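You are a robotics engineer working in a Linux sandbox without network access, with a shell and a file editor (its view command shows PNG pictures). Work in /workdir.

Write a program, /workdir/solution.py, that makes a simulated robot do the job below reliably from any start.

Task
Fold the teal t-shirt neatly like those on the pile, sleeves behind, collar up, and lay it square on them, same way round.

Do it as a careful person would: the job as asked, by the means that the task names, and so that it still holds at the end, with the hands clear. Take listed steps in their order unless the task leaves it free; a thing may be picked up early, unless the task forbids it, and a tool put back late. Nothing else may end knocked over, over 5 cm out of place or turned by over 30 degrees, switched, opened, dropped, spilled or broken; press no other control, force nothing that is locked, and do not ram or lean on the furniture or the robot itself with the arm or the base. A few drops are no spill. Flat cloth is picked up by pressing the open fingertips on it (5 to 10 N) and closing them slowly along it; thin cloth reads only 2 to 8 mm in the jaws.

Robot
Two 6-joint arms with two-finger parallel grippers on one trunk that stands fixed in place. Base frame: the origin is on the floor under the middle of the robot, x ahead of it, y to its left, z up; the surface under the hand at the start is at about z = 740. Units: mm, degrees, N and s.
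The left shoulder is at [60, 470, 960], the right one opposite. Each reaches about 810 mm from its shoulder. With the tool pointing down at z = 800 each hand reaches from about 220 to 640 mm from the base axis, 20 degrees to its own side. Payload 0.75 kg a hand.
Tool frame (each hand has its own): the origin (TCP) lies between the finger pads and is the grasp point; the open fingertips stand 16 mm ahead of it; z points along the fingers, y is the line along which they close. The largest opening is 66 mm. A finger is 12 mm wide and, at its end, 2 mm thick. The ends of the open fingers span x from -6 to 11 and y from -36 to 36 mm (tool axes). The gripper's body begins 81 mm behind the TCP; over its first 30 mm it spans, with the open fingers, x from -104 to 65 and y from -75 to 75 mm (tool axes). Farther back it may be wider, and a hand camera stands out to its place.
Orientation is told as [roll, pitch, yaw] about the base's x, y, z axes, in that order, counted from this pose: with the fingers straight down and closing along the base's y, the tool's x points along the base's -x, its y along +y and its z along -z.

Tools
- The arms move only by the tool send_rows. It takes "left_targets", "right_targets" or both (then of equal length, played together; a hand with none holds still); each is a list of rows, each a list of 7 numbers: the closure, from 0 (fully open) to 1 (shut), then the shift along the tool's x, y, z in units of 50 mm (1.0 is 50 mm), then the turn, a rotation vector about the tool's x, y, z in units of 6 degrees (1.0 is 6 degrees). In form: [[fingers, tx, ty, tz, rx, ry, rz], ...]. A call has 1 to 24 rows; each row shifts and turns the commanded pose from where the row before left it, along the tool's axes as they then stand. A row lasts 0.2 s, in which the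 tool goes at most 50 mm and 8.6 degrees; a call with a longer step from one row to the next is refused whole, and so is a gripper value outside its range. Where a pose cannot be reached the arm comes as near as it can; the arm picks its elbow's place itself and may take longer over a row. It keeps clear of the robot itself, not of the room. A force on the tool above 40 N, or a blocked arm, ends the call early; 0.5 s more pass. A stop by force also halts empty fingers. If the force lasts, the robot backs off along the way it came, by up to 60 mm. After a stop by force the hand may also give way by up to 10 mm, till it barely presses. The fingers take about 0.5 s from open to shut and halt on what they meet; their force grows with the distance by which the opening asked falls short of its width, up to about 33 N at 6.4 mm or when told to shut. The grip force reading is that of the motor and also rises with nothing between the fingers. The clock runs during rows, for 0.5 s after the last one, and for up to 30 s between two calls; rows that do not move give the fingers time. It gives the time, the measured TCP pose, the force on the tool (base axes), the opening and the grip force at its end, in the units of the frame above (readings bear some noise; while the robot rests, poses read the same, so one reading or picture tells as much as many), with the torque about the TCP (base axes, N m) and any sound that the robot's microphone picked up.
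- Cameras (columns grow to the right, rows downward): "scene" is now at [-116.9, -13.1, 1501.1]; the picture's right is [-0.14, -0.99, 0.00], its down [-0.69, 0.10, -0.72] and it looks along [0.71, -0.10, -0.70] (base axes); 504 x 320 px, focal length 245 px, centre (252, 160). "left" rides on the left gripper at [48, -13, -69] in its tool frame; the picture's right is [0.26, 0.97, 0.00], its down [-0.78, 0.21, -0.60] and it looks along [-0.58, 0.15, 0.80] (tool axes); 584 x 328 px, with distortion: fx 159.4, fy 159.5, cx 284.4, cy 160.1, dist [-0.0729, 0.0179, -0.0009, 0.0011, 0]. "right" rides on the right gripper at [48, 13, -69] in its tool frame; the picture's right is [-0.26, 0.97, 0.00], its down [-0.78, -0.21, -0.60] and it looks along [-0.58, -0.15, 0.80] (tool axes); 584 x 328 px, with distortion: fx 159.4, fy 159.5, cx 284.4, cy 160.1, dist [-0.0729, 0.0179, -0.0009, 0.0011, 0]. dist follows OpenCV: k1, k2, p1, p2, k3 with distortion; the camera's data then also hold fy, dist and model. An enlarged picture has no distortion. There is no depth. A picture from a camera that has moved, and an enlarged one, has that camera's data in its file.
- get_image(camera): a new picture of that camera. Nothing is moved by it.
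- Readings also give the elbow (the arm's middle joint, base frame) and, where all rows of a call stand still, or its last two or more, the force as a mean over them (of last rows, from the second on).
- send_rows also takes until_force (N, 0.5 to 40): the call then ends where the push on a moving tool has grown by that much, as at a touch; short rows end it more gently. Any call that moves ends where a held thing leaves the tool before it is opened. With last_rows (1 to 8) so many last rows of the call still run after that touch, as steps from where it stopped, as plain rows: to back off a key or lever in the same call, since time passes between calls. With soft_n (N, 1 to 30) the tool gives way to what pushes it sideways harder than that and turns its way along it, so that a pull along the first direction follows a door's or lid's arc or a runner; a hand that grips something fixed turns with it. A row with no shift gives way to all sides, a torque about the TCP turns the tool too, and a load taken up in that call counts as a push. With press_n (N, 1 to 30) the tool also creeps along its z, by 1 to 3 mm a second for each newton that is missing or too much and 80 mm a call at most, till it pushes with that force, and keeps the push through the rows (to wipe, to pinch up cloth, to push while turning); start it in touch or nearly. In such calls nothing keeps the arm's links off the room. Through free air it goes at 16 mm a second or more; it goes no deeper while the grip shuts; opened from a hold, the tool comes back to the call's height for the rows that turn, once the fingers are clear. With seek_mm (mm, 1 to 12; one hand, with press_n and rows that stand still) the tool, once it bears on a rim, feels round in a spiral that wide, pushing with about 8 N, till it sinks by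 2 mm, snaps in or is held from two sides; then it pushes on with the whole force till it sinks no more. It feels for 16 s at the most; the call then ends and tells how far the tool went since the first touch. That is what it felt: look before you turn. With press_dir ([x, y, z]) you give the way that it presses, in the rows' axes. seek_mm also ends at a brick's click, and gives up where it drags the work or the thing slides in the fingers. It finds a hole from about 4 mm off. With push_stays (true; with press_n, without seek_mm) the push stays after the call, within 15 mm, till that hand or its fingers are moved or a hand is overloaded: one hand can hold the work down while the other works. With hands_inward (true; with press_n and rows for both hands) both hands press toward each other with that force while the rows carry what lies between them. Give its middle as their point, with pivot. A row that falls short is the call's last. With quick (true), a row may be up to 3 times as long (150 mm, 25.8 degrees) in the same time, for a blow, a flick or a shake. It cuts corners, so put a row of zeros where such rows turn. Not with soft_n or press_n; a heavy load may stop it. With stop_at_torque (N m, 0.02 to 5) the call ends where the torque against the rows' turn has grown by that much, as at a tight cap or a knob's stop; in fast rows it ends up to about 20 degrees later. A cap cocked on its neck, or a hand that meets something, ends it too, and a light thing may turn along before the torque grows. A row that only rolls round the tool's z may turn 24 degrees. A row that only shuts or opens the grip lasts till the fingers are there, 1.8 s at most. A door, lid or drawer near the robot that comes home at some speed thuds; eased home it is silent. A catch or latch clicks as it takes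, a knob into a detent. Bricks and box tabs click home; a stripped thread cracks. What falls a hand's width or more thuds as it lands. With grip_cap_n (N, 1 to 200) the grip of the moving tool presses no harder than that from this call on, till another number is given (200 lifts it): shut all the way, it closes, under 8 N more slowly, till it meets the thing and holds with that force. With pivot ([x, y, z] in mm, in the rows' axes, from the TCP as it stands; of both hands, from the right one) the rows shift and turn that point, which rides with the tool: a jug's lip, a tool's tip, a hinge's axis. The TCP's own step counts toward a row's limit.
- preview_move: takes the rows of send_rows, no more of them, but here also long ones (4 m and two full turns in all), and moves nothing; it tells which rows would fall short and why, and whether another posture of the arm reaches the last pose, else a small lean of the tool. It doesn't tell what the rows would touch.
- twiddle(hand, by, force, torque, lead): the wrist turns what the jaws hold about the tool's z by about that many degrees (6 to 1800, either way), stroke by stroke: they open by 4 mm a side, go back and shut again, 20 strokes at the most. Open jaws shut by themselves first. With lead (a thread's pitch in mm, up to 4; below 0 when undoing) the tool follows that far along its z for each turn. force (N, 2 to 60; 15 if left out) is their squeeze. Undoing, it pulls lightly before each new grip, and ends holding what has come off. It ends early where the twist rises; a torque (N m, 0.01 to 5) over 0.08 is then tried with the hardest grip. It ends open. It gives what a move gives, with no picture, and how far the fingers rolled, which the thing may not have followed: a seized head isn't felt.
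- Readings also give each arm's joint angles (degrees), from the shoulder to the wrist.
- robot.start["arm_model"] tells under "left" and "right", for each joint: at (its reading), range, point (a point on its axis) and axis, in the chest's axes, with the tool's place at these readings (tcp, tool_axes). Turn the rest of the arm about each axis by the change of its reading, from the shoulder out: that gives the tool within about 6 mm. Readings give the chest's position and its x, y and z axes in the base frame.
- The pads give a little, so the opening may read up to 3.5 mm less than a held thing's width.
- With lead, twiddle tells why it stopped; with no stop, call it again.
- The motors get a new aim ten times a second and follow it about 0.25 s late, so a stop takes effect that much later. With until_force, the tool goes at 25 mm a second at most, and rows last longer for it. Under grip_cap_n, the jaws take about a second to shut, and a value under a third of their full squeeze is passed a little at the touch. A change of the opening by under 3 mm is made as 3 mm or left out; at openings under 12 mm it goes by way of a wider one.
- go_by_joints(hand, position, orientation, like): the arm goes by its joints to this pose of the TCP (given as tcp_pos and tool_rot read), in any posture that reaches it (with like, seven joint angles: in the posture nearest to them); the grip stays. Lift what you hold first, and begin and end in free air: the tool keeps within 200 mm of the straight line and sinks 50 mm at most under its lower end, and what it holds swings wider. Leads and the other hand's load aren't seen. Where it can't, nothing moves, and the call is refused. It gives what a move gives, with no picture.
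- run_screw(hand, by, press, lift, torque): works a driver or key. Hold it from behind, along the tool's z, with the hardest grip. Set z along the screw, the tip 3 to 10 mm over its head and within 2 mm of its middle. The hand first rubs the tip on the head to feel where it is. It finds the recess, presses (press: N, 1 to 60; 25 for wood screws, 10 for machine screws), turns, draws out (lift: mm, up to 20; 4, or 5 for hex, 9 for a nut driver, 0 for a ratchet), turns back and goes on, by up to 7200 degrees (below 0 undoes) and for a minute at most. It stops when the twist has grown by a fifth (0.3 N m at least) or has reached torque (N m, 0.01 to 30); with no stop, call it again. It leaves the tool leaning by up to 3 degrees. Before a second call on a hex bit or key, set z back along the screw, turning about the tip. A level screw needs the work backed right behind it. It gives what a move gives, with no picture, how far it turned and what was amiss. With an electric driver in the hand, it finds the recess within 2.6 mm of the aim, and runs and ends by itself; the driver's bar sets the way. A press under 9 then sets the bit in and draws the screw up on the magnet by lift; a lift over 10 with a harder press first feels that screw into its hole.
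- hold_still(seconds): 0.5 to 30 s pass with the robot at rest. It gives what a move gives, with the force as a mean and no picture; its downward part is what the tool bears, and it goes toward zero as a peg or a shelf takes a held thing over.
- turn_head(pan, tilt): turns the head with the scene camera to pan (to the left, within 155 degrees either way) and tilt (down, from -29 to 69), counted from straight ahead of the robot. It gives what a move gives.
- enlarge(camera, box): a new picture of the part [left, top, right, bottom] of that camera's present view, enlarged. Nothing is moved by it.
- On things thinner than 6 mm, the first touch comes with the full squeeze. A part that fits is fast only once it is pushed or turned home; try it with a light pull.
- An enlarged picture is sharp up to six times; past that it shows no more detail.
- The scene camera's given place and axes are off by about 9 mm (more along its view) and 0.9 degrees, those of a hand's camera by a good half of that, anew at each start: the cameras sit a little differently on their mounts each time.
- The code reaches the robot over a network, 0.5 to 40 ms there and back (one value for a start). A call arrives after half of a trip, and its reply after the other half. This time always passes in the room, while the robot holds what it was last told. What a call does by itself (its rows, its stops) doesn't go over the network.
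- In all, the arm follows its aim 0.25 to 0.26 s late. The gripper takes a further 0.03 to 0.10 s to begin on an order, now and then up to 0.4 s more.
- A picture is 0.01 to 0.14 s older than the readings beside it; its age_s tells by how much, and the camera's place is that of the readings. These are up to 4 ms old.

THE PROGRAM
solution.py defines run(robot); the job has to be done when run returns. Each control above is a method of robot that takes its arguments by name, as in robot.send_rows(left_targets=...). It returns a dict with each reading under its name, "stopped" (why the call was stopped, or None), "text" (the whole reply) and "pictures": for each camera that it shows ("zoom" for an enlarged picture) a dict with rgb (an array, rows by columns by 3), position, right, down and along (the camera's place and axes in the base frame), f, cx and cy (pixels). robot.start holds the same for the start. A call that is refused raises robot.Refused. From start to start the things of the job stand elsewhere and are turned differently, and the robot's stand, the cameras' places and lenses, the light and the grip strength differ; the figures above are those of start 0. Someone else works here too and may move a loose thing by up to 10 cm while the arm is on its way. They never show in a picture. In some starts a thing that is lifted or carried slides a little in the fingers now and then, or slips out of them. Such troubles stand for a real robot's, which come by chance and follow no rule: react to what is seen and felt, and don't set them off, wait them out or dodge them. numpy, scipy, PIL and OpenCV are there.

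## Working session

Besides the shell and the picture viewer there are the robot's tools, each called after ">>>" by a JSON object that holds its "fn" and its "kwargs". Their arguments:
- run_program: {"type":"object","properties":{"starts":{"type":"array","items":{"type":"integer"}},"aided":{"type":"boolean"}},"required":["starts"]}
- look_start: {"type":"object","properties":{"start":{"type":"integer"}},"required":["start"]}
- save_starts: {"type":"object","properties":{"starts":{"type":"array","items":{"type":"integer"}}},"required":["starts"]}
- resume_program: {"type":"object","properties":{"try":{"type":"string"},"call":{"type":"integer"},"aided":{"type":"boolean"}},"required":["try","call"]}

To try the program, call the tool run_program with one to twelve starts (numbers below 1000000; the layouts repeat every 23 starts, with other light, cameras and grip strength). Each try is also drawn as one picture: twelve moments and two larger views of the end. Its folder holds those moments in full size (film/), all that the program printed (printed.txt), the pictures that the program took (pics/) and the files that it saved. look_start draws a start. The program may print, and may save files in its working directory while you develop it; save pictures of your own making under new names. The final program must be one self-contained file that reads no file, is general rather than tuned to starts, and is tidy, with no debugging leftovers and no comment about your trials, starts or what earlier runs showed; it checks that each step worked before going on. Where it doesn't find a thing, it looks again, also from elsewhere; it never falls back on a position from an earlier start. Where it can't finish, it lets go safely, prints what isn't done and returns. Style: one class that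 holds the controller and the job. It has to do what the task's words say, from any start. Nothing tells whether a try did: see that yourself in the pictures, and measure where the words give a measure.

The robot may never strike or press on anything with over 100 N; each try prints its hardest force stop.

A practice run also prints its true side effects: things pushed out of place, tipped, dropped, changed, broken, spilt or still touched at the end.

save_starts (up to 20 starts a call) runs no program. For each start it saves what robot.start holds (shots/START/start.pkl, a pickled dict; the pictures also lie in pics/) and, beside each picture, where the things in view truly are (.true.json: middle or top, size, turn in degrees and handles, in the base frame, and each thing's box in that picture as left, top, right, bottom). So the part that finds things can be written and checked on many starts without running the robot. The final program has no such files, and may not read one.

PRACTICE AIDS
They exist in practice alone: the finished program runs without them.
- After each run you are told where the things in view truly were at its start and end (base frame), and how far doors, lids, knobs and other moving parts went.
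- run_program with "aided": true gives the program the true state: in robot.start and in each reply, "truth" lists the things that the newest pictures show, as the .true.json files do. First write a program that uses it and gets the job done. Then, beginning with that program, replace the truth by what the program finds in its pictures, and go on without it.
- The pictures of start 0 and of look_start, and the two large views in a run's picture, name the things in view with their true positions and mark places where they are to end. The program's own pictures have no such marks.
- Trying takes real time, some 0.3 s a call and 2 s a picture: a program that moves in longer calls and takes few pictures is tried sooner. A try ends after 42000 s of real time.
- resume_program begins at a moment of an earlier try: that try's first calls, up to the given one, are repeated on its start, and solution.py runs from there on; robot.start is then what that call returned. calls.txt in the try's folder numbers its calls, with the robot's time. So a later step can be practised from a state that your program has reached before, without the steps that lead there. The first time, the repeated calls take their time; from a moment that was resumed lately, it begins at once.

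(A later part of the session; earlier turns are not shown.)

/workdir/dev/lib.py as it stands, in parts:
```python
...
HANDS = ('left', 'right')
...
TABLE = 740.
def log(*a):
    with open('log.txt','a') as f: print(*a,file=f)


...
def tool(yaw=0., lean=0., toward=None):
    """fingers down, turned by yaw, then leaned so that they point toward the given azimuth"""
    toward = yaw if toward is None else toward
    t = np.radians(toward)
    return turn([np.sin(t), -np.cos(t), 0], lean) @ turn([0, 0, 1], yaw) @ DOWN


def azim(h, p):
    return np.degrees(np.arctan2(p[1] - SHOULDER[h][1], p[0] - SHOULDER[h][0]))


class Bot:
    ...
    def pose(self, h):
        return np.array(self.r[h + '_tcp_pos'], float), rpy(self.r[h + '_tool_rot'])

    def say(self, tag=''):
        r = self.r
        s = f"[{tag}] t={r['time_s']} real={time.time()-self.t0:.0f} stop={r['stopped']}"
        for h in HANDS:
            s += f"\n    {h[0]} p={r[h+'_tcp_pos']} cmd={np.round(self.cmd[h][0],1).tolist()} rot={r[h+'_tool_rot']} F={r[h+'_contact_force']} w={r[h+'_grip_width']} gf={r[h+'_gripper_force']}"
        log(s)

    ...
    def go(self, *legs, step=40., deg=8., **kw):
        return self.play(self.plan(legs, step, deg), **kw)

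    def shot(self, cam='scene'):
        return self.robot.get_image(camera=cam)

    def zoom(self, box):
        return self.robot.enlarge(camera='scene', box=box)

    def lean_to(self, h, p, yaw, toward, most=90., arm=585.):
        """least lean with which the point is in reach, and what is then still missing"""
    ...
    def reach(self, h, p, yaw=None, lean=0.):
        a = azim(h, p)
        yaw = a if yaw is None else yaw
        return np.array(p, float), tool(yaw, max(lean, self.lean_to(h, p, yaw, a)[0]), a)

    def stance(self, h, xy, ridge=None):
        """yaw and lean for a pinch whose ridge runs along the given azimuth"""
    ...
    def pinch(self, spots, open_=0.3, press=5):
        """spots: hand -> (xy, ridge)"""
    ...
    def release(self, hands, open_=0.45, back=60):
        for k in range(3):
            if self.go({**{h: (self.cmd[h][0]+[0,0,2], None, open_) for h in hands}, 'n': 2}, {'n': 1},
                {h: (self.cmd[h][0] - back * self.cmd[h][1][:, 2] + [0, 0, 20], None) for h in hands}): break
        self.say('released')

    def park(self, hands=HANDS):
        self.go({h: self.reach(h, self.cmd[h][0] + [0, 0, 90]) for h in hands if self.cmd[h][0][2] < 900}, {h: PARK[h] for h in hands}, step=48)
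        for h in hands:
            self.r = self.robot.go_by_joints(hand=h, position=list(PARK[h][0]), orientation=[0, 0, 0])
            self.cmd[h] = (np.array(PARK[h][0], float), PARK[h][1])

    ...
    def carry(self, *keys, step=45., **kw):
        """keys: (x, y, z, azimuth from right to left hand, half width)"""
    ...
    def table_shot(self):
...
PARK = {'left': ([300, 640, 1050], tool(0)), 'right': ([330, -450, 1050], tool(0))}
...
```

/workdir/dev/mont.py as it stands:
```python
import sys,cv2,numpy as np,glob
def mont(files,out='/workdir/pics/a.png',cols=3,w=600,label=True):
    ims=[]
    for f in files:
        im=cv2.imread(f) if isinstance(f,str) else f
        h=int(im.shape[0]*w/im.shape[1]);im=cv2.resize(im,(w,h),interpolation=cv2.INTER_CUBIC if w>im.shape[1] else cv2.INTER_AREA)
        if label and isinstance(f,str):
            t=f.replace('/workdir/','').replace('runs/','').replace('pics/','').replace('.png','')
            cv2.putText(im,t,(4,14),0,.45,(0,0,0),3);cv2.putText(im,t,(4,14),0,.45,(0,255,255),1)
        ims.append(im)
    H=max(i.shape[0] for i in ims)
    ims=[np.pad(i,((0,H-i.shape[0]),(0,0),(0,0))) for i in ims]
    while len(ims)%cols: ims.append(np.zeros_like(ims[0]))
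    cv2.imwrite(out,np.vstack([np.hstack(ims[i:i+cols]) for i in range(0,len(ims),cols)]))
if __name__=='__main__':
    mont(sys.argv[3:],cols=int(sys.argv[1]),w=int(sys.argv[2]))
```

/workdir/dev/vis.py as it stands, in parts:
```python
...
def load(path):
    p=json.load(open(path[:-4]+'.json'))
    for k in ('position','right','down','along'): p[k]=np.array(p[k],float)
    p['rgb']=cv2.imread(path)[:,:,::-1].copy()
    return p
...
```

View /workdir/pics/a.png

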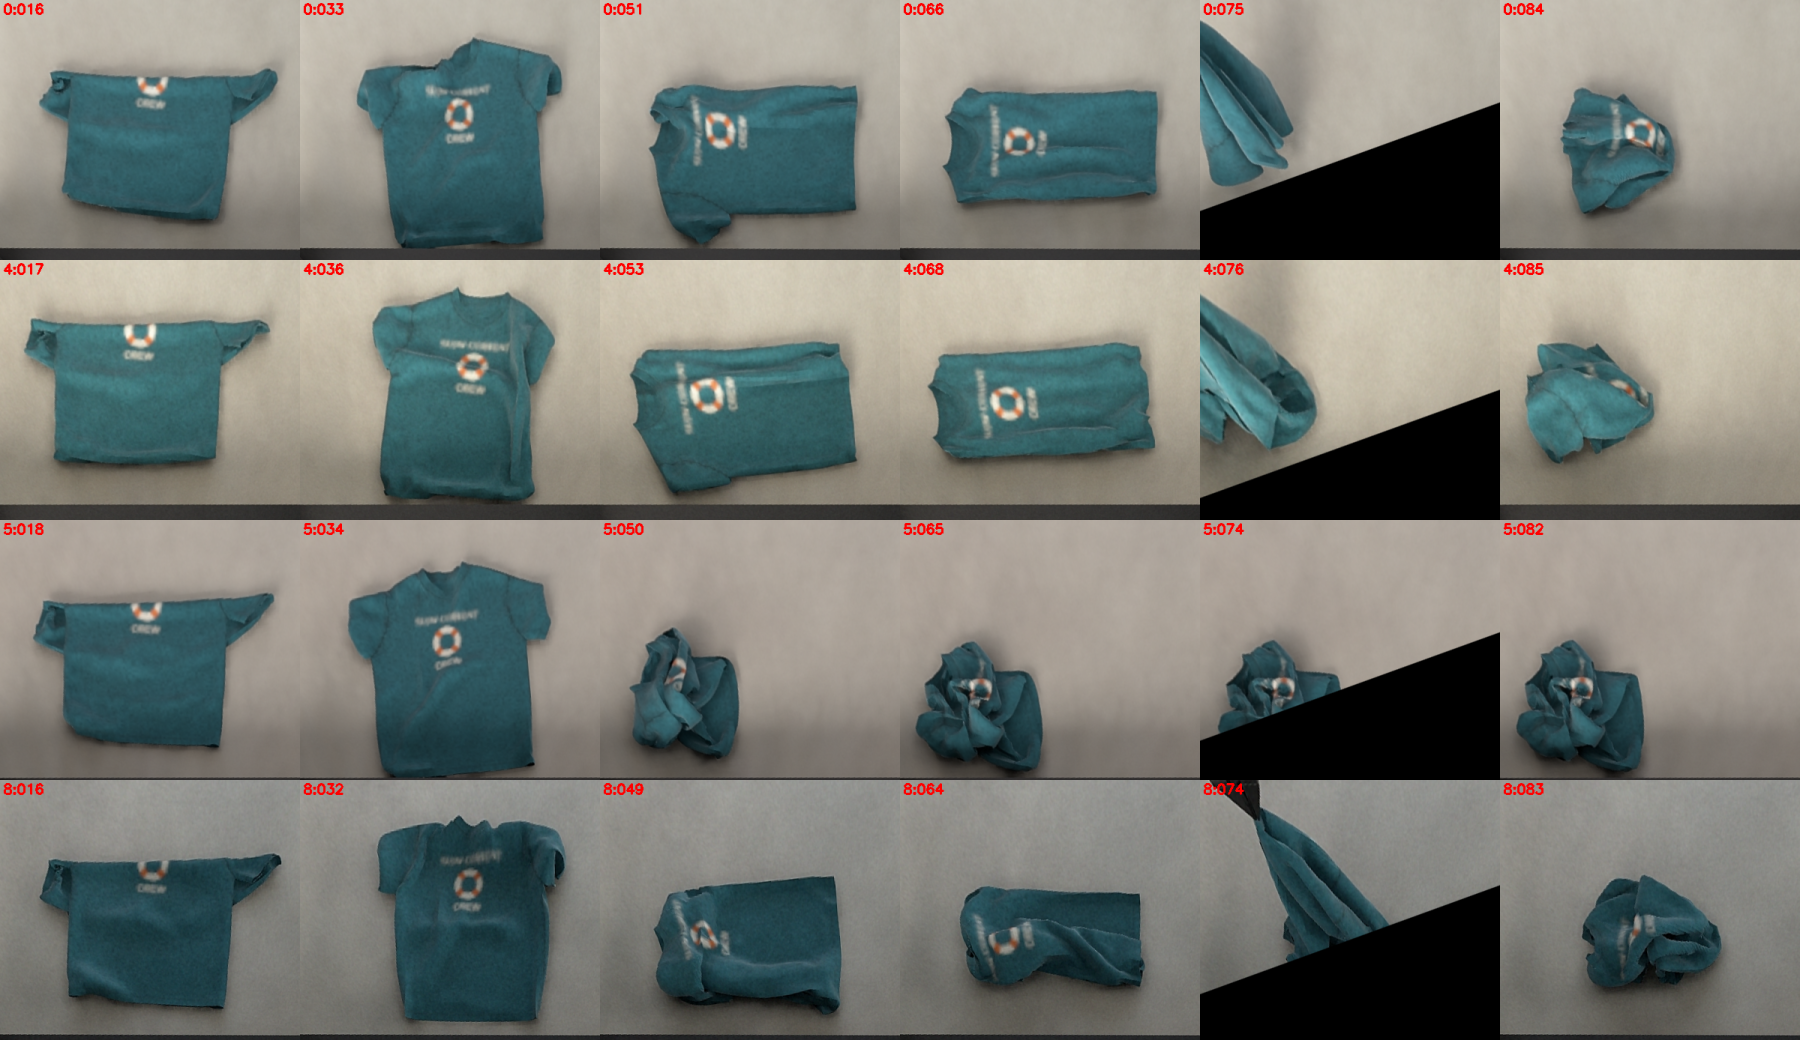

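View /workdir/start0/pics/000_scene.png

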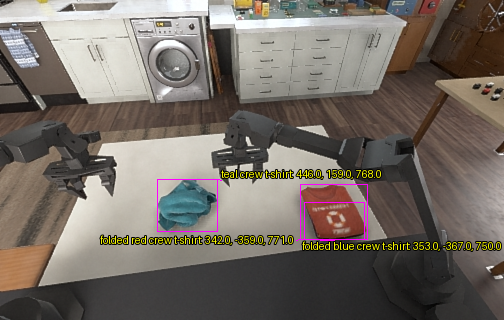

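```bash
cd /workdir; python3 - <<'E'
import json,glob,numpy as np
for s in range(20):
    T=json.load(open(glob.glob(f'shots/{s}/pics/*scene.true.json')[0]))
    if isinstance(T,dict): T=T.get('things',T)
    r=[t for t in T if 'red' in t['name']][0]
    if s==0: print(r)
    c=np.array(r.get('centre',r.get('middle'))); y=r.get('yaw',r.get('turn'))
    a=np.radians(y+90); u=np.array([np.cos(a),np.sin(a)]); n=np.array([-u[1],u[0]])
    S=np.array([60,470]);SR=np.array([60,-470])
    nl=c[:2]-105*u+80*n; fl=c[:2]+105*u+80*n
    print(s,c,round(y+90),'L near-left',nl.round(),round(np.linalg.norm(nl-S)),'far-left',round(np.linalg.norm(fl-S)),' R near mid',round(np.linalg.norm(c[:2]-115*u-SR)),'near right',round(np.linalg.norm(c[:2]-105*u-80*n-SR)))
E
for s in 5 8; do echo == $s; grep -A2 -E "pinched|laid|^pinch|STOPPED" runs/010_start$s/log.txt | grep -v text | sed -E 's/cmd=\[[^]]*\] rot=\[[^]]*\]//' | cut -c1-150 | sed -n 22,60p; done
```

```text
{'name': 'folded red crew t-shirt', 'centre': [342.0, -359.0, 771.0], 'size': [189.0, 229.0, 21.0], 'yaw': -90.0, 'tilt': 0, 'foot_top_z': [761.0, 782.0], 'box': [300, 184, 367, 239]}
0 [ 342. -359.  771.] 0 L near-left [ 237. -279.] 770 far-left 843  R near mid 201 near right 180
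1 [ 323. -269.  771.] -15 L near-left [ 242. -165.] 660 far-left 789  R near mid 276 near right 206
2 [ 332. -241.  771.] -31 L near-left [ 283. -118.] 629 far-left 805  R near mid 336 near right 257
3 [ 407. -271.  771.] 21 L near-left [ 280. -234.] 738 far-left 754  R near mid 287 near right 291
4 [ 453. -315.  771.] -20 L near-left [ 382. -204.] 747 far-left 909  R near mid 345 near right 291
5 [ 360. -413.  771.] 0 L near-left [ 255. -333.] 826 far-left 899  R near mid 194 near right 196
6 [ 446. -388.  771.] 18 L near-left [ 321. -344.] 855 far-left 880  R near mid 281 near right 312
7 [ 369. -194.  771.] -14 L near-left [286. -91.] 605 far-left 748  R near mid 362 near right 292
8 [ 430. -385.  771.] -11 L near-left [ 342. -286.] 807 far-left 934  R near mid 278 near right 253
9 [ 391. -245.  771.] 7 L near-left [ 277. -178.] 684 far-left 754  R near mid 303 near right 271
10 [ 542. -304.  771.] -13 L near-left [ 458. -202.] 781 far-left 938  R near mid 417 near right 379
11 [ 431. -178.  771.] -12 L near-left [345. -78.] 618 far-left 768  R near mid 408 near right 345
12 [ 327. -251.  771.] 10 L near-left [ 210. -190.] 677 far-left 719  R near mid 251 near right 215
13 [ 450. -357.  771.] -25 L near-left [ 389. -240.] 782 far-left 953  R near mid 328 near right 274
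14 [ 355. -246.  771.] -29 L near-left [ 302. -125.] 642 far-left 817  R near mid 341 near right 263
15 [ 420. -285.  771.] 30 L near-left [ 289. -268.] 773 far-left 755  R near mid 290 near right 315
16 [ 383. -327.  771.] 27 L near-left [ 253. -303.] 797 far-left 777  R near mid 238 near right 267
17 [ 469. -318.  771.] 13 L near-left [ 349. -264.] 788 far-left 845  R near mid 323 near right 329
18 [ 426. -256.  771.] 8 L near-left [ 311. -191.] 707 far-left 781  R near mid 321 near right 298
19 [ 470. -212.  771.] 18 L near-left [ 345. -168.] 699 far-left 751  R near mid 374 near right 367
== 5
    l p=[254.7, 270.3, 764.5]  F=[0.3, -1.6, 0.9] w=4.0 gf=33.1
    r p=[257.3, 8.1, 756.3]  F=[2.4, 3.4, 4.8] w=2.1 gf=33.3
--
pinch {'left': ([618.0, 82.0], [-0.0, 38.0]), 'right': ([274.0, 47.0], [6.0, 0.0])}
[near] t=57.6 real=562 stop=None
    l p=[615.7, 78.4, 758.0]  F=[-1.8, 2.7, 8.3] w=25.8 gf=0.1
--
[pinched] t=60.7 real=628 stop=None
    l p=[616.6, 78.2, 757.4]  F=[3.0, -0.8, 8.7] w=2.5 gf=26.7
    r p=[275.5, 46.0, 756.0]  F=[-1.5, -4.9, 6.4] w=0.0 gf=19.9
--
[laid3] t=68.4 real=749 stop=None
    l p=[518.7, 335.7, 759.6]  F=[-4.8, 0.6, 5.9] w=1.9 gf=24.8
    r p=[525.7, -0.8, 762.5]  F=[-1.2, 0.4, 1.0] w=0.0 gf=19.6
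--
pinch {'left': ([339.0, 332.0], [-89.0, 0.0]), 'right': ([346.0, -5.0], [91.0, 0.0])}
[near] t=83.2 real=844 stop=None
    l p=[342.4, 331.4, 768.0]  F=[-6.2, 4.4, 31.6] w=26.2 gf=1.1
--
[pinched] t=85.7 real=920 stop=None
    l p=[339.1, 331.6, 771.0]  F=[0.3, 0.6, 6.3] w=1.9 gf=32.8
    r p=[348.7, -6.5, 754.5]  F=[-1.0, -3.3, 4.9] w=0.0 gf=25.3
--
[laid4] t=88.6 real=976 stop=None
    l p=[333.7, 332.2, 768.7]  F=[4.2, 0.3, 8.4] w=1.9 gf=32.9
    r p=[340.6, -12.6, 754.3]  F=[5.6, 3.2, 1.5] w=0.0 gf=26.2
--
pinch {'left': ([426.0, 197.0], [1.0, 0.0])}
[near] t=101.2 real=1034 stop=None
    l p=[426.1, 198.6, 757.0]  F=[-0.5, 1.3, 8.1] w=27.5 gf=0.8
--
[pinched] t=103.7 real=1066 stop=None
    l p=[426.2, 198.6, 756.6]  F=[-0.7, 2.4, 5.3] w=0.0 gf=26.0
    r p=[328.4, -450.6, 1041.9]  F=[0.8, -0.4, 0.3] w=36.1 gf=0.1
--
[laid5] t=110.5 real=1084 stop=None
    l p=[419.0, 172.4, 763.7]  F=[-2.2, 2.1, 0.9] w=0.0 gf=25.7
    r p=[328.6, -450.4, 1042.9]  F=[0.5, -0.6, -0.1] w=36.1 gf=0.0
== 8
    l p=[257.4, 271.9, 763.2]  F=[0.9, -0.7, 1.0] w=2.2 gf=32.7
    r p=[259.3, 5.3, 755.7]  F=[2.9, 3.1, 3.5] w=2.0 gf=32.6
--
pinch {'left': ([549.0, 31.0], [-2.0, 30.0]), 'right': ([276.0, 42.0], [-2.0, 0.0])}
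[near] t=52.4 real=435 stop=None
    l p=[547.9, 25.3, 760.0]  F=[-5.0, 5.6, 11.7] w=26.3 gf=0.6
--
[pinched] t=55.2 real=481 stop=None
    l p=[547.9, 27.7, 759.7]  F=[5.3, -4.5, 7.6] w=2.0 gf=23.4
    r p=[278.6, 42.8, 755.5]  F=[0.7, -2.3, 7.1] w=2.2 gf=20.4
--
[laid3] t=62.7 real=592 stop=None
    l p=[515.5, 302.7, 761.7]  F=[-4.4, 1.7, 4.7] w=1.7 gf=23.5
    r p=[521.9, 37.6, 762.9]  F=[-3.8, -4.7, 4.5] w=2.0 gf=19.7
--
pinch {'left': ([336.0, 298.0], [-89.0, 0.0]), 'right': ([342.0, 33.0], [91.0, 0.0])}
[near] t=78.8 real=688 stop=None
    l p=[336.3, 297.9, 762.6]  F=[-3.0, 4.2, 20.9] w=24.9 gf=0.2
--
[pinched] t=86.9 real=894 stop=None
    l p=[333.9, 297.3, 763.1]  F=[0.4, 1.1, 5.7] w=2.2 gf=14.5
    r p=[343.6, 35.7, 755.7]  F=[0.0, -0.7, 6.2] w=7.3 gf=4.5
--
[laid4] t=89.8 real=952 stop=None
    l p=[317.9, 299.3, 762.7]  F=[1.7, -0.8, -0.8] w=2.2 gf=14.7
    r p=[328.0, 35.3, 758.2]  F=[3.2, 4.4, 3.5] w=3.9 gf=32.4
--
pinch {'left': ([417.0, 74.0], [2.0, 0.0])}
[near] t=103.4 real=1002 stop=None
    l p=[418.5, 71.9, 760.0]  F=[-4.3, 4.7, 11.5] w=27.4 gf=0.2
--
STOPPED stopped in row 2 (left hand): the held thing left the tool; the commanded pose is now the measured one
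[pinched] t=108.8 real=1097 stop=None
    l p=[422.1, 68.2, 759.8]  F=[-2.1, 3.5, 7.4] w=2.0 gf=20.3
    r p=[328.4, -451.1, 1042.7]  F=[-0.5, 0.1, -0.3] w=36.4 gf=0.1
--
[laid5] t=115.7 real=1159 stop=None
    l p=[421.6, 44.7, 764.2]  F=[-3.1, 4.4, 0.8] w=2.0 gf=20.0
    r p=[328.6, -451.1, 1042.9]  F=[0.2, 0.4, 0.2] w=36.4 gf=0.0
```

```bash
cd /workdir; for s in 0 4; do echo == $s; grep -A2 -E "pinched|laid|^pinch|STOPPED|truth" runs/010_start$s/log.txt | grep -v -E "text|near|^--" | sed -E 's/cmd=\[[^]]*\] //' | cut -c1-420 | sed -n 22,50p; done; grep -n enlarge runs/010_start4/calls.txt
```

```text
== 0
    l p=[590.3, 80.9, 762.2] rot=[0.0, -32.9, 5.8] F=[4.6, -2.0, 8.5] w=5.5 gf=4.2
    r p=[274.2, 50.4, 757.6] rot=[-0.7, 0.1, 6.0] F=[-0.8, -1.9, 6.0] w=5.9 gf=3.5
[laid3] t=71.4 real=845 stop=None
    l p=[517.9, 323.6, 764.5] rot=[1.5, -0.1, 90.2] F=[-4.6, 1.8, 10.2] w=3.4 gf=32.8
    r p=[528.5, 8.9, 765.3] rot=[-18.0, -18.3, 92.9] F=[-1.0, -1.7, 2.1] w=2.9 gf=33.0
   truth {'centre': [424.0, 189.0, 748.0], 'top_z': 775.0, 'own_corners': [[298.0, -34.0, 742.0], [493.0, -29.0, 742.0], [442.0, 295.0, 741.0], [247.0, 291.0, 741.0]], 'lies_open': 0.71, 'neck': [469.0, 361.0, 741.0]}
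pinch {'left': ([338.0, 318.0], [-88.0, 0.0]), 'right': ([349.0, 3.0], [92.0, 0.0])}
    l p=[338.3, 318.1, 758.3] rot=[-0.3, 0.1, -88.1] F=[-0.7, 1.3, 7.4] w=45.1 gf=0.0
[pinched] t=93.8 real=1047 stop=None
    l p=[338.8, 317.4, 758.4] rot=[-0.1, 0.0, -87.9] F=[0.6, 0.2, 6.4] w=4.4 gf=4.2
    r p=[351.0, 3.0, 757.6] rot=[0.0, 0.4, 91.6] F=[0.7, -1.2, 6.2] w=4.4 gf=5.5
[laid4] t=96.7 real=1094 stop=None
    l p=[321.2, 318.8, 762.1] rot=[-1.1, 0.7, -88.5] F=[2.0, -0.9, -1.2] w=4.2 gf=3.9
    r p=[336.6, 0.1, 759.7] rot=[0.4, 0.5, 92.0] F=[3.6, 4.0, 4.0] w=4.6 gf=5.1
   truth {'centre': [424.0, 190.0, 748.0], 'top_z': 772.0, 'own_corners': [[348.0, -32.0, 742.0], [491.0, -30.0, 742.0], [442.0, 296.0, 741.0], [415.0, 310.0, 741.0]], 'lies_open': 0.59, 'neck': [433.0, 380.0, 742.0]}
pinch {'left': ([419.0, 167.0], [3.0, 0.0])}
    l p=[418.8, 168.0, 758.0] rot=[0.4, 0.3, 2.6] F=[-0.8, 3.2, 8.6] w=45.1 gf=0.1
[pinched] t=117.1 real=1240 stop=None
    l p=[418.4, 166.5, 758.2] rot=[0.3, 0.1, 2.8] F=[-0.5, 0.7, 5.6] w=7.1 gf=6.1
    r p=[328.5, -450.0, 1043.5] rot=[-0.2, 1.5, 0.2] F=[0.6, -0.8, -0.7] w=36.5 gf=0.1
[laid5] t=123.8 real=1306 stop=None
    l p=[416.6, 141.9, 765.4] rot=[0.7, 0.9, 2.6] F=[-2.3, 3.2, 2.0] w=3.1 gf=32.6
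    r p=[328.9, -450.2, 1044.0] rot=[-0.2, 1.4, 0.2] F=[0.7, 0.0, -1.0] w=36.5 gf=0.1
   truth {'centre': [408.0, 247.0, 759.0], 'top_z': 792.0, 'own_corners': [[359.0, 270.0, 741.0], [460.0, 255.0, 742.0], [417.0, 320.0, 741.0], [335.0, 325.0, 741.0]], 'lies_open': 0.27, 'neck': [425.0, 337.0, 788.0]}
[end] t=131.3 real=1328 stop=None
    l p=[298.8, 637.3, 1043.5] rot=[-0.8, 0.9, 0.0] F=[0.3, -0.8, -0.9] w=36.8 gf=0.1
== 4
[pinched] t=70.8 real=793 stop=None
    l p=[583.5, 2.9, 765.1] rot=[0.0, -39.2, -41.9] F=[-1.6, -0.4, 10.6] w=3.4 gf=13.7
    r p=[257.6, 47.9, 754.6] rot=[-0.3, 0.2, -7.7] F=[-0.2, -1.7, 7.1] w=3.4 gf=32.7
[laid3] t=78.1 real=925 stop=None
    l p=[519.1, 341.4, 762.5] rot=[2.2, 0.3, 57.0] F=[-4.1, 1.3, 4.5] w=3.1 gf=13.6
    r p=[522.5, 9.3, 763.6] rot=[-17.6, -16.8, 93.6] F=[-4.7, -4.1, 5.9] w=3.1 gf=32.7
   truth {'centre': [409.0, 176.0, 746.0], 'top_z': 770.0, 'own_corners': [[306.0, -62.0, 742.0], [487.0, 2.0, 742.0], [391.0, 288.0, 741.0], [283.0, 270.0, 741.0]], 'lies_open': 0.69, 'neck': [424.0, 373.0, 742.0]}
pinch {'left': ([339.0, 340.0], [-89.0, 0.0]), 'right': ([343.0, 7.0], [91.0, 0.0])}
    l p=[338.2, 340.5, 758.8] rot=[-0.1, 0.1, -89.2] F=[-0.2, 1.1, 5.2] w=33.8 gf=0.0
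[pinched] t=100.1 real=1123 stop=None
    l p=[339.4, 340.1, 758.6] rot=[0.2, 0.0, -89.2] F=[-0.4, 0.5, 7.9] w=3.1 gf=15.1
    r p=[343.9, 9.7, 754.9] rot=[0.1, 0.3, 90.4] F=[0.3, 0.2, 5.6] w=3.1 gf=5.8
[laid4] t=103.1 real=1155 stop=None
    l p=[323.1, 340.5, 762.8] rot=[-1.4, 0.4, -89.8] F=[2.1, -0.2, -1.6] w=3.1 gf=14.4
    r p=[327.8, 5.6, 756.3] rot=[0.7, 1.1, 90.9] F=[4.0, 5.3, 2.1] w=2.8 gf=4.3
   truth {'centre': [417.0, 177.0, 748.0], 'top_z': 765.0, 'own_corners': [[366.0, -50.0, 742.0], [486.0, 3.0, 742.0], [387.0, 286.0, 741.0], [413.0, 272.0, 745.0]], 'lies_open': 0.56, 'neck': [402.0, 373.0, 742.0]}
pinch {'left': ([416.0, 161.0], [1.0, 0.0])}
    l p=[415.1, 161.1, 761.0] rot=[0.1, 0.3, 0.5] F=[-3.3, 3.9, 14.3] w=32.5 gf=0.0
[pinched] t=123.2 real=1259 stop=None
    l p=[414.9, 160.8, 760.7] rot=[0.4, 0.4, 0.8] F=[-1.3, 0.6, 6.3] w=2.5 gf=8.0
    r p=[328.6, -450.9, 1043.5] rot=[-0.1, 1.2, -0.1] F=[-0.4, -0.9, -1.2] w=36.0 gf=0.1
[laid5] t=130.0 real=1314 stop=None
    l p=[411.3, 137.4, 769.4] rot=[0.6, 0.7, 0.7] F=[-2.6, 2.8, 0.9] w=2.5 gf=7.5
    r p=[328.6, -450.8, 1043.9] rot=[-0.1, 1.2, -0.1] F=[0.2, -0.4, 0.1] w=36.0 gf=0.0
   truth {'centre': [409.0, 279.0, 764.0], 'top_z': 811.0, 'own_corners': [[323.0, 249.0, 743.0], [514.0, 251.0, 744.0], [440.0, 292.0, 741.0], [325.0, 354.0, 742.0]], 'lies_open': 0.27, 'neck': [456.0, 383.0, 756.0]}
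[end] t=137.5 real=1332 stop=None
    l p=[297.5, 639.0, 1043.7] rot=[-0.7, 1.0, 0.0] F=[-1.0, -0.9, -0.9] w=36.3 gf=0.0
14:14 23.4 s enlarge
28:28 57.9 s enlarge
41:41 87.8 s enlarge
53:53 111.2 s enlarge
60:60 127.5 s enlarge
67:67 137.6 s enlarge
```

```bash
cd /workdir; cat > dev/e7.py <<'E'
def run(robot):
    b=Bot(robot)
    for h in HANDS: b.cmd[h]=(np.array(PARK[h][0],float),PARK[h][1]); b.grip[h]=.45
    b.pinch({'left':((503,165),0),'right':((330,165),75)},.3)
    b.carry((None,150,860,None,None),(None,150,1000,None,None)); b.say('hang')
    b.r=robot.turn_head(pan=15,tilt=45); b.zoom([150,50,350,220])
    b.carry((None,130,965,None,None),(None,-20,800,None,None),(None,-70,775,None,None)); b.say('laid')
    b.release(HANDS); b.park(); b.table_shot(); b.say('end')
E
cat dev/lib.py dev/e7.py > solution.py
```

```text
(no output)
```

>>> {"fn": "resume_program", "kwargs": {"try": "runs/010_start0", "call": 52, "aided": true}}

```text
start 0: the program ran to its end; ended at 138 s after 15 calls; force stops 0; side effects: none; picture: runs/011_start0/film.png
truly, at the start (base frame, mm): teal crew t-shirt middle [446.0, 159.0, 768.0], its own corners (two of the hem, then the upper outer ends) [[381.0, 168.0, 742.0], [421.0, 85.0, 742.0], [455.0, 63.0, 741.0], [391.0, 234.0, 741.0]], the middle of its top edge [547.0, 152.0, 742.0], 21% lying open; folded red crew t-shirt middle [342.0, -359.0, 771.0], turned -90.0 degrees; folded blue crew t-shirt middle [353.0, -367.0, 750.0], turned -92.0 degrees
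truly, at the end (base frame, mm): teal crew t-shirt middle [418.0, 2.0, 754.0], its own corners (two of the hem, then the upper outer ends) [[277.0, 9.0, 749.0], [509.0, 105.0, 752.0], [441.0, 50.0, 753.0], [335.0, 48.0, 741.0]], the middle of its top edge [432.0, 133.0, 742.0], 38% lying open; folded red crew t-shirt middle [342.0, -359.0, 771.0], turned -90.0 degrees; folded blue crew t-shirt middle [353.0, -367.0, 750.0], turned -92.0 degrees
```

```bash
cd /workdir; grep -v text runs/011_start0/log.txt | sed -E 's/cmd=\[[^]]*\] //' | cut -c1-150; ls runs/011_start0/pics runs/011_start0/film; python3 dev/mont.py 2 800 runs/011_start0/pics/*zoom.png
```

```text
pinch {'left': ([503, 165], [0.0, 0.0]), 'right': ([330, 165], [75.0, 32.0])}
[near] t=109.7 real=12 stop=None
    l p=[501.8, 166.0, 759.2] rot=[0.6, 0.7, -0.3] F=[-4.0, 3.4, 11.4] w=45.4 gf=0.1
    r p=[327.9, 161.1, 759.1] rot=[-0.2, -32.7, 75.3] F=[-2.9, -5.4, 10.7] w=45.6 gf=0.0
[pressed] t=110.8 real=26 stop=None
    l p=[502.2, 165.7, 759.3] rot=[0.5, 0.7, -0.3] F=[-4.8, 3.9, 9.3] w=45.4 gf=0.5
    r p=[328.4, 162.1, 758.9] rot=[-0.3, -33.1, 75.4] F=[-0.6, 0.0, 7.7] w=45.6 gf=0.1
[pinched] t=121.9 real=169 stop=None
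    l p=[503.4, 165.2, 759.3] rot=[0.4, 0.4, 0.0] F=[-2.6, 0.6, 6.3] w=7.8 gf=6.4
    r p=[333.4, 157.8, 759.2] rot=[-0.1, -33.5, 74.8] F=[1.2, 2.9, 7.3] w=6.7 gf=3.4
[hang] t=123.9 real=193 stop=None
    l p=[503.0, 155.3, 978.8] rot=[-0.5, -0.6, -0.1] F=[0.0, -0.5, -1.7] w=7.1 gf=4.2
    r p=[333.2, 146.0, 961.7] rot=[-6.2, -33.4, 77.1] F=[0.0, 0.1, -1.2] w=3.6 gf=33.0
[laid] t=127.9 real=240 stop=None
    l p=[499.1, -63.6, 769.0] rot=[-26.2, -20.2, 4.3] F=[-4.6, 4.3, 4.0] w=7.1 gf=4.8
    r p=[331.3, -76.0, 767.6] rot=[0.4, 1.9, 75.0] F=[4.0, 3.9, 3.5] w=3.6 gf=33.3
[released] t=130.2 real=269 stop=None
    l p=[478.1, -38.0, 822.3] rot=[-25.7, -19.7, 4.3] F=[3.5, -4.5, -0.9] w=36.3 gf=0.0
    r p=[328.1, -82.0, 835.5] rot=[0.9, 3.4, 75.2] F=[0.4, -0.2, -2.0] w=36.3 gf=0.0
   truth {'centre': [418.0, 2.0, 754.0], 'top_z': 789.0, 'own_corners': [[277.0, 9.0, 749.0], [509.0, 105.0, 752.0], [441.0, 50.0, 753.0], [335.0, 48.
[end] t=137.8 real=280 stop=None
    l p=[297.7, 638.6, 1043.7] rot=[-0.7, 0.9, -0.1] F=[-0.4, -0.8, -0.6] w=36.3 gf=0.1
    r p=[330.7, -449.0, 1045.1] rot=[-0.2, 1.0, 0.0] F=[2.6, 0.5, 1.3] w=36.3 gf=0.0
runs/011_start0/film:
00_0s.png
01_14s.png
02_26s.png
03_34s.png
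04_49s.png
05_64s.png
06_78s.png
07_94s.png
08_109s.png
09_122s.png
10_138s.png
11_138s.png

runs/011_start0/pics:
067_zoom.json
067_zoom.png
076_zoom.json
076_zoom.png
085_scene.json
085_scene.png
086_zoom.json
086_zoom.png
```

View /workdir/pics/a.png

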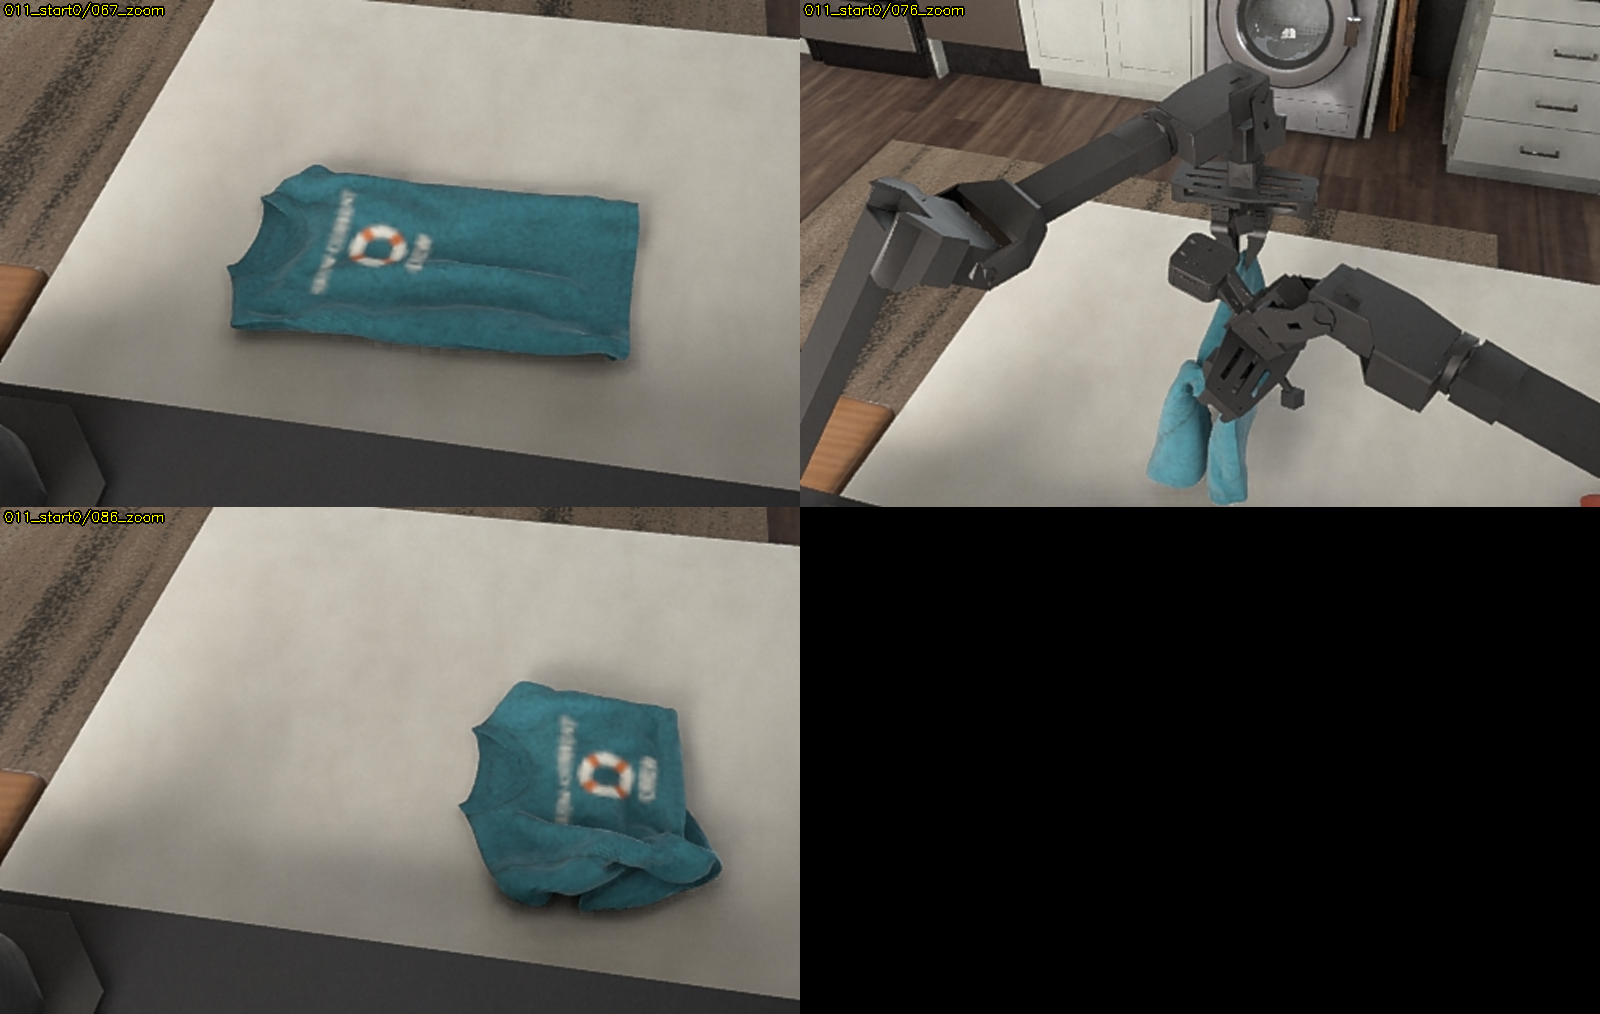

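```bash
cd /workdir; cat > dev/e8.py <<'E'
def run(robot):
    b=Bot(robot)
    for h in HANDS: b.cmd[h]=(np.array(PARK[h][0],float),PARK[h][1]); b.grip[h]=.45
    def st(tag):
        r=b.r; log(f"{tag:10s} t={r['time_s']} real={time.time()-b.t0:.0f}",*[f"| z={r[h+'_tcp_pos'][2]} Fz={r[h+'_contact_force'][2]} w={r[h+'_grip_width']} gf={r[h+'_gripper_force']}" for h in HANDS],r['stopped'] or '')
    def test(spots,op,mode):
        log('---',spots,op,mode)
        stc={h:b.stance(h,*spots[h]) for h in spots}; R={h:tool(*stc[h]) for h in spots}
        tip={h:np.array([*spots[h][0],TABLE])-16*R[h][:,2] for h in spots}
        b.go({h:(*b.reach(h,tip[h]+[0,0,100],*stc[h]),op) for h in spots},{h:(tip[h]+[0,0,40],R[h]) for h in spots},step=48)
        b.go({**{h:(tip[h]+[0,0,4],None) for h in spots},'n':3}); st('near')
        b.go({**{h:(b.cmd[h][0]-[0,0,3],None) for h in spots},'n':3},press_n=5); st('press')
        if mode=='cap':
            b.go({**{h:(b.cmd[h][0]-[0,0,1],None,1.) for h in spots},'n':1},press_n=5,grip_cap_n=30); st('shut')
        elif mode=='one':
            b.go({**{h:(b.cmd[h][0]-[0,0,1],None,1.) for h in spots},'n':1},press_n=5,grip_cap_n=200); st('shut')
        elif mode=='plain':
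            b.go({**{h:(b.cmd[h][0]-[0,0,6],None,1.) for h in spots},'n':6},grip_cap_n=200); st('shut')
        b.r=robot.hold_still(seconds=.5); st('hold')
        b.go({h:(None,None,1.) for h in spots}); st('again')
        for h in spots: b.cmd[h]=b.pose(h)
        b.go({**{h:(b.cmd[h][0]+[0,0,45],None) for h in spots},'n':2}); st('lift')
        for h in spots: b.shot(h)
        b.go({**{h:(b.cmd[h][0]-[0,0,35],None) for h in spots},'n':2})
        b.release(list(spots))
    test({'left':((500,200),0),'right':((350,0),60)},.3,'cap')
    test({'left':((345,230),0),'right':((420,20),50)},.3,'one')
    test({'left':((490,130),0),'right':((350,-5),60)},.3,'plain')
    b.park(); b.table_shot()
E
cat dev/lib.py dev/e8.py > solution.py
```

```text
(no output)
```

>>> {"fn": "resume_program", "kwargs": {"try": "runs/010_start0", "call": 52, "aided": true}}

```text
start 0: the program ran to its end; ended at 146 s after 39 calls; force stops 0; side effects: none; picture: runs/012_start0/film.png
truly, at the start (base frame, mm): teal crew t-shirt middle [446.0, 159.0, 768.0], its own corners (two of the hem, then the upper outer ends) [[381.0, 168.0, 742.0], [421.0, 85.0, 742.0], [455.0, 63.0, 741.0], [391.0, 234.0, 741.0]], the middle of its top edge [547.0, 152.0, 742.0], 21% lying open; folded red crew t-shirt middle [342.0, -359.0, 771.0], turned -90.0 degrees; folded blue crew t-shirt middle [353.0, -367.0, 750.0], turned -92.0 degrees
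truly, at the end (base frame, mm): teal crew t-shirt middle [418.0, 186.0, 748.0], its own corners (two of the hem, then the upper outer ends) [[334.0, -23.0, 751.0], [473.0, -9.0, 742.0], [441.0, 290.0, 741.0], [415.0, 285.0, 741.0]], the middle of its top edge [424.0, 365.0, 742.0], 54% lying open; folded red crew t-shirt middle [342.0, -359.0, 771.0], turned -90.0 degrees; folded blue crew t-shirt middle [353.0, -367.0, 750.0], turned -92.0 degrees
```

```bash
cd /workdir; grep -E "^(---|near|press|shut|hold|again|lift|STOP)" runs/012_start0/log.txt; python3 dev/mont.py 3 600 runs/012_start0/pics/*left.png runs/012_start0/pics/*right.png $(ls runs/012_start0/pics/*zoom.png | tail -1)
```

```text
--- {'left': ((500, 200), 0), 'right': ((350, 0), 60)} 0.3 cap
near       t=109.1 real=10 | z=760.1 Fz=7.1 w=45.4 gf=0.2 | z=758.7 Fz=6.6 w=45.6 gf=0.0 
press      t=110.2 real=27 | z=759.7 Fz=8.6 w=45.4 gf=0.5 | z=758.6 Fz=7.6 w=45.6 gf=0.0 
shut       t=111.4 real=44 | z=759.3 Fz=8.2 w=5.5 gf=29.6 | z=758.0 Fz=8.2 w=8.2 gf=3.8 
hold       t=112.5 real=61 | z=759.3 Fz=8.5 w=5.5 gf=28.9 | z=757.9 Fz=8.4 w=8.2 gf=4.2 
again      t=113.2 real=74 | z=759.3 Fz=7.8 w=5.5 gf=29.4 | z=757.9 Fz=9.0 w=8.2 gf=3.7 
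lift       t=114.6 real=94 | z=780.8 Fz=-1.3 w=5.5 gf=28.6 | z=778.8 Fz=-1.4 w=5.0 gf=32.3 
--- {'left': ((345, 230), 0), 'right': ((420, 20), 50)} 0.3 one
near       t=119.9 real=127 | z=759.6 Fz=7.9 w=46.4 gf=0.0 | z=758.5 Fz=5.0 w=46.4 gf=0.0 
press      t=121.0 real=138 | z=759.5 Fz=9.7 w=46.4 gf=0.0 | z=758.4 Fz=7.4 w=46.4 gf=0.1 
shut       t=122.3 real=152 | z=759.6 Fz=10.7 w=7.1 gf=18.6 | z=757.9 Fz=7.8 w=6.5 gf=0.8 
hold       t=123.3 real=169 | z=759.6 Fz=10.9 w=7.1 gf=19.6 | z=757.8 Fz=7.1 w=4.2 gf=11.3 
again      t=124.0 real=180 | z=759.6 Fz=10.8 w=7.1 gf=19.0 | z=757.8 Fz=6.3 w=4.2 gf=11.5 
lift       t=125.0 real=195 | z=792.4 Fz=-1.1 w=6.9 gf=18.7 | z=773.2 Fz=-1.0 w=4.2 gf=11.7 
--- {'left': ((490, 130), 0), 'right': ((350, -5), 60)} 0.3 plain
near       t=131.3 real=238 | z=759.3 Fz=10.1 w=46.0 gf=0.0 | z=758.4 Fz=7.5 w=46.4 gf=0.1 
press      t=132.4 real=249 | z=759.3 Fz=9.2 w=46.0 gf=0.1 | z=758.3 Fz=8.5 w=46.4 gf=0.1 
shut       t=134.1 real=271 | z=759.2 Fz=11.0 w=7.6 gf=10.0 | z=758.0 Fz=12.0 w=6.9 gf=7.8 
hold       t=135.1 real=285 | z=759.2 Fz=11.6 w=7.6 gf=10.4 | z=758.0 Fz=12.6 w=6.9 gf=7.8 
again      t=135.9 real=294 | z=759.2 Fz=11.7 w=7.6 gf=9.9 | z=758.0 Fz=13.5 w=6.9 gf=7.6 
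lift       t=136.8 real=303 | z=776.7 Fz=-1.7 w=7.1 gf=9.2 | z=775.8 Fz=-1.3 w=6.3 gf=5.1 
```

View /workdir/pics/a.png

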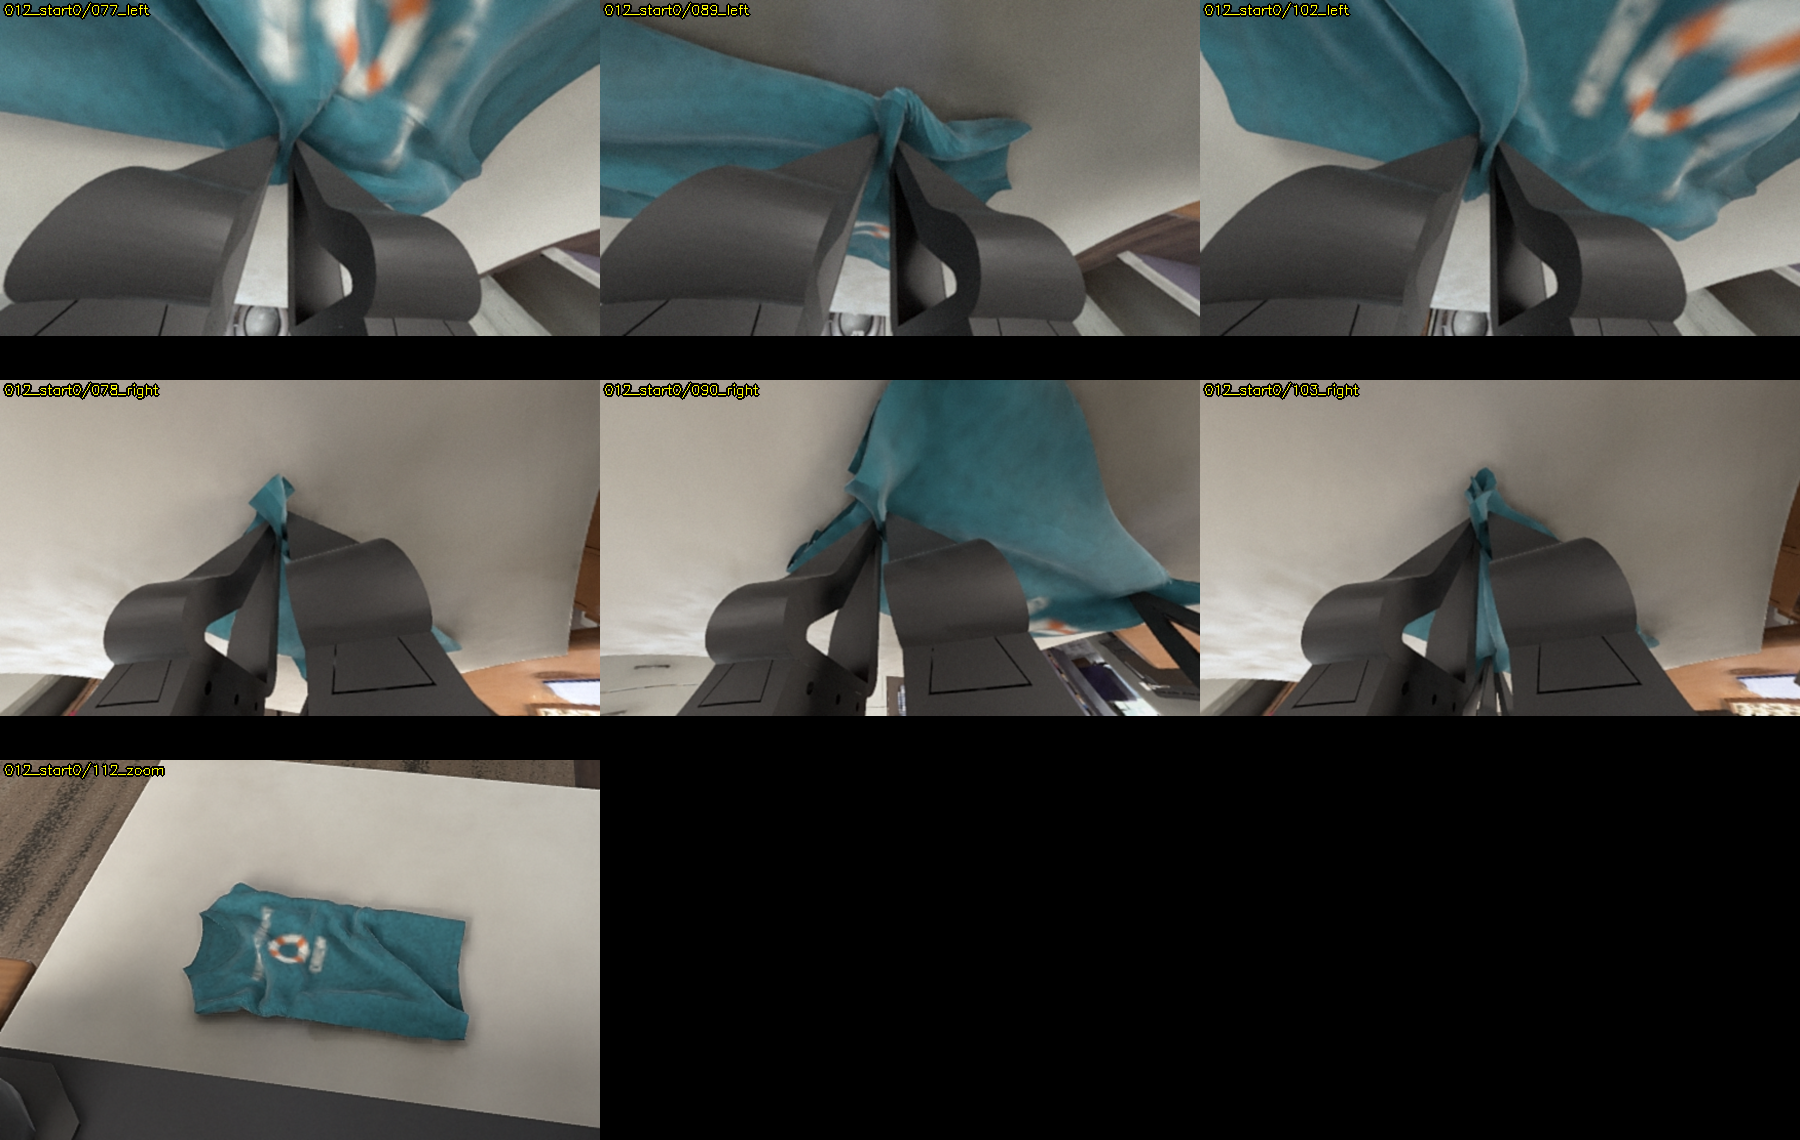

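```bash
cd /workdir; cat > dev/e9.py <<'E'
def run(robot):
    b=Bot(robot)
    for h in HANDS: b.cmd[h]=(np.array(PARK[h][0],float),PARK[h][1]); b.grip[h]=.45
    def at(h,xy,z=0):
        p=np.array([*xy,TABLE+16+z]); a=azim(h,p); lean=b.lean_to(h,p,a,a,45)[0]; R=tool(a,lean)
        return np.array([*xy,TABLE+z])-16*R[:,2],R
    def pts(c,al,w=150):
        d=w*np.array([np.cos(np.radians(al)),np.sin(np.radians(al))]); return {'left':c+d,'right':c-d}
    c0=np.array([420,160.]); c1=np.array([440,70.])
    P=pts(c0,90)
    b.go({h:(*at(h,P[h],120),.5) for h in HANDS},{h:at(h,P[h],40) for h in HANDS},step=48)
    b.go({**{h:at(h,P[h],5) for h in HANDS},'n':3}); b.say('near')
    b.go({**{h:at(h,P[h],2) for h in HANDS},'n':3},press_n=3); b.say('pressed')
    legs=[]
    for t in np.linspace(0,1,17)[1:]:
        P=pts(c0+(c1-c0)*t,90-90*t); legs.append({h:at(h,P[h],2) for h in HANDS})
    b.go(*legs,press_n=3); b.say('slid')
    for h in HANDS: b.cmd[h]=b.pose(h)
    b.go({h:(b.cmd[h][0]+[0,0,60],None) for h in HANDS})
    b.park(); b.table_shot()
E
cat dev/lib.py dev/e9.py > solution.py
```

```text
(no output)
```

>>> {"fn": "resume_program", "kwargs": {"try": "runs/010_start0", "call": 52, "aided": true}}

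```text
start 0: the program ran to its end; ended at 122 s after 11 calls; force stops 0; side effects: none; picture: runs/013_start0/film.png
truly, at the start (base frame, mm): teal crew t-shirt middle [446.0, 159.0, 768.0], its own corners (two of the hem, then the upper outer ends) [[381.0, 168.0, 742.0], [421.0, 85.0, 742.0], [455.0, 63.0, 741.0], [391.0, 234.0, 741.0]], the middle of its top edge [547.0, 152.0, 742.0], 21% lying open; folded red crew t-shirt middle [342.0, -359.0, 771.0], turned -90.0 degrees; folded blue crew t-shirt middle [353.0, -367.0, 750.0], turned -92.0 degrees
truly, at the end (base frame, mm): teal crew t-shirt middle [477.0, 65.0, 751.0], its own corners (two of the hem, then the upper outer ends) [[247.0, 63.0, 742.0], [293.0, -3.0, 741.0], [602.0, 57.0, 744.0], [584.0, 78.0, 741.0]], the middle of its top edge [636.0, 116.0, 750.0], 43% lying open; folded red crew t-shirt middle [342.0, -359.0, 771.0], turned -90.0 degrees; folded blue crew t-shirt middle [353.0, -367.0, 750.0], turned -92.0 degrees
```

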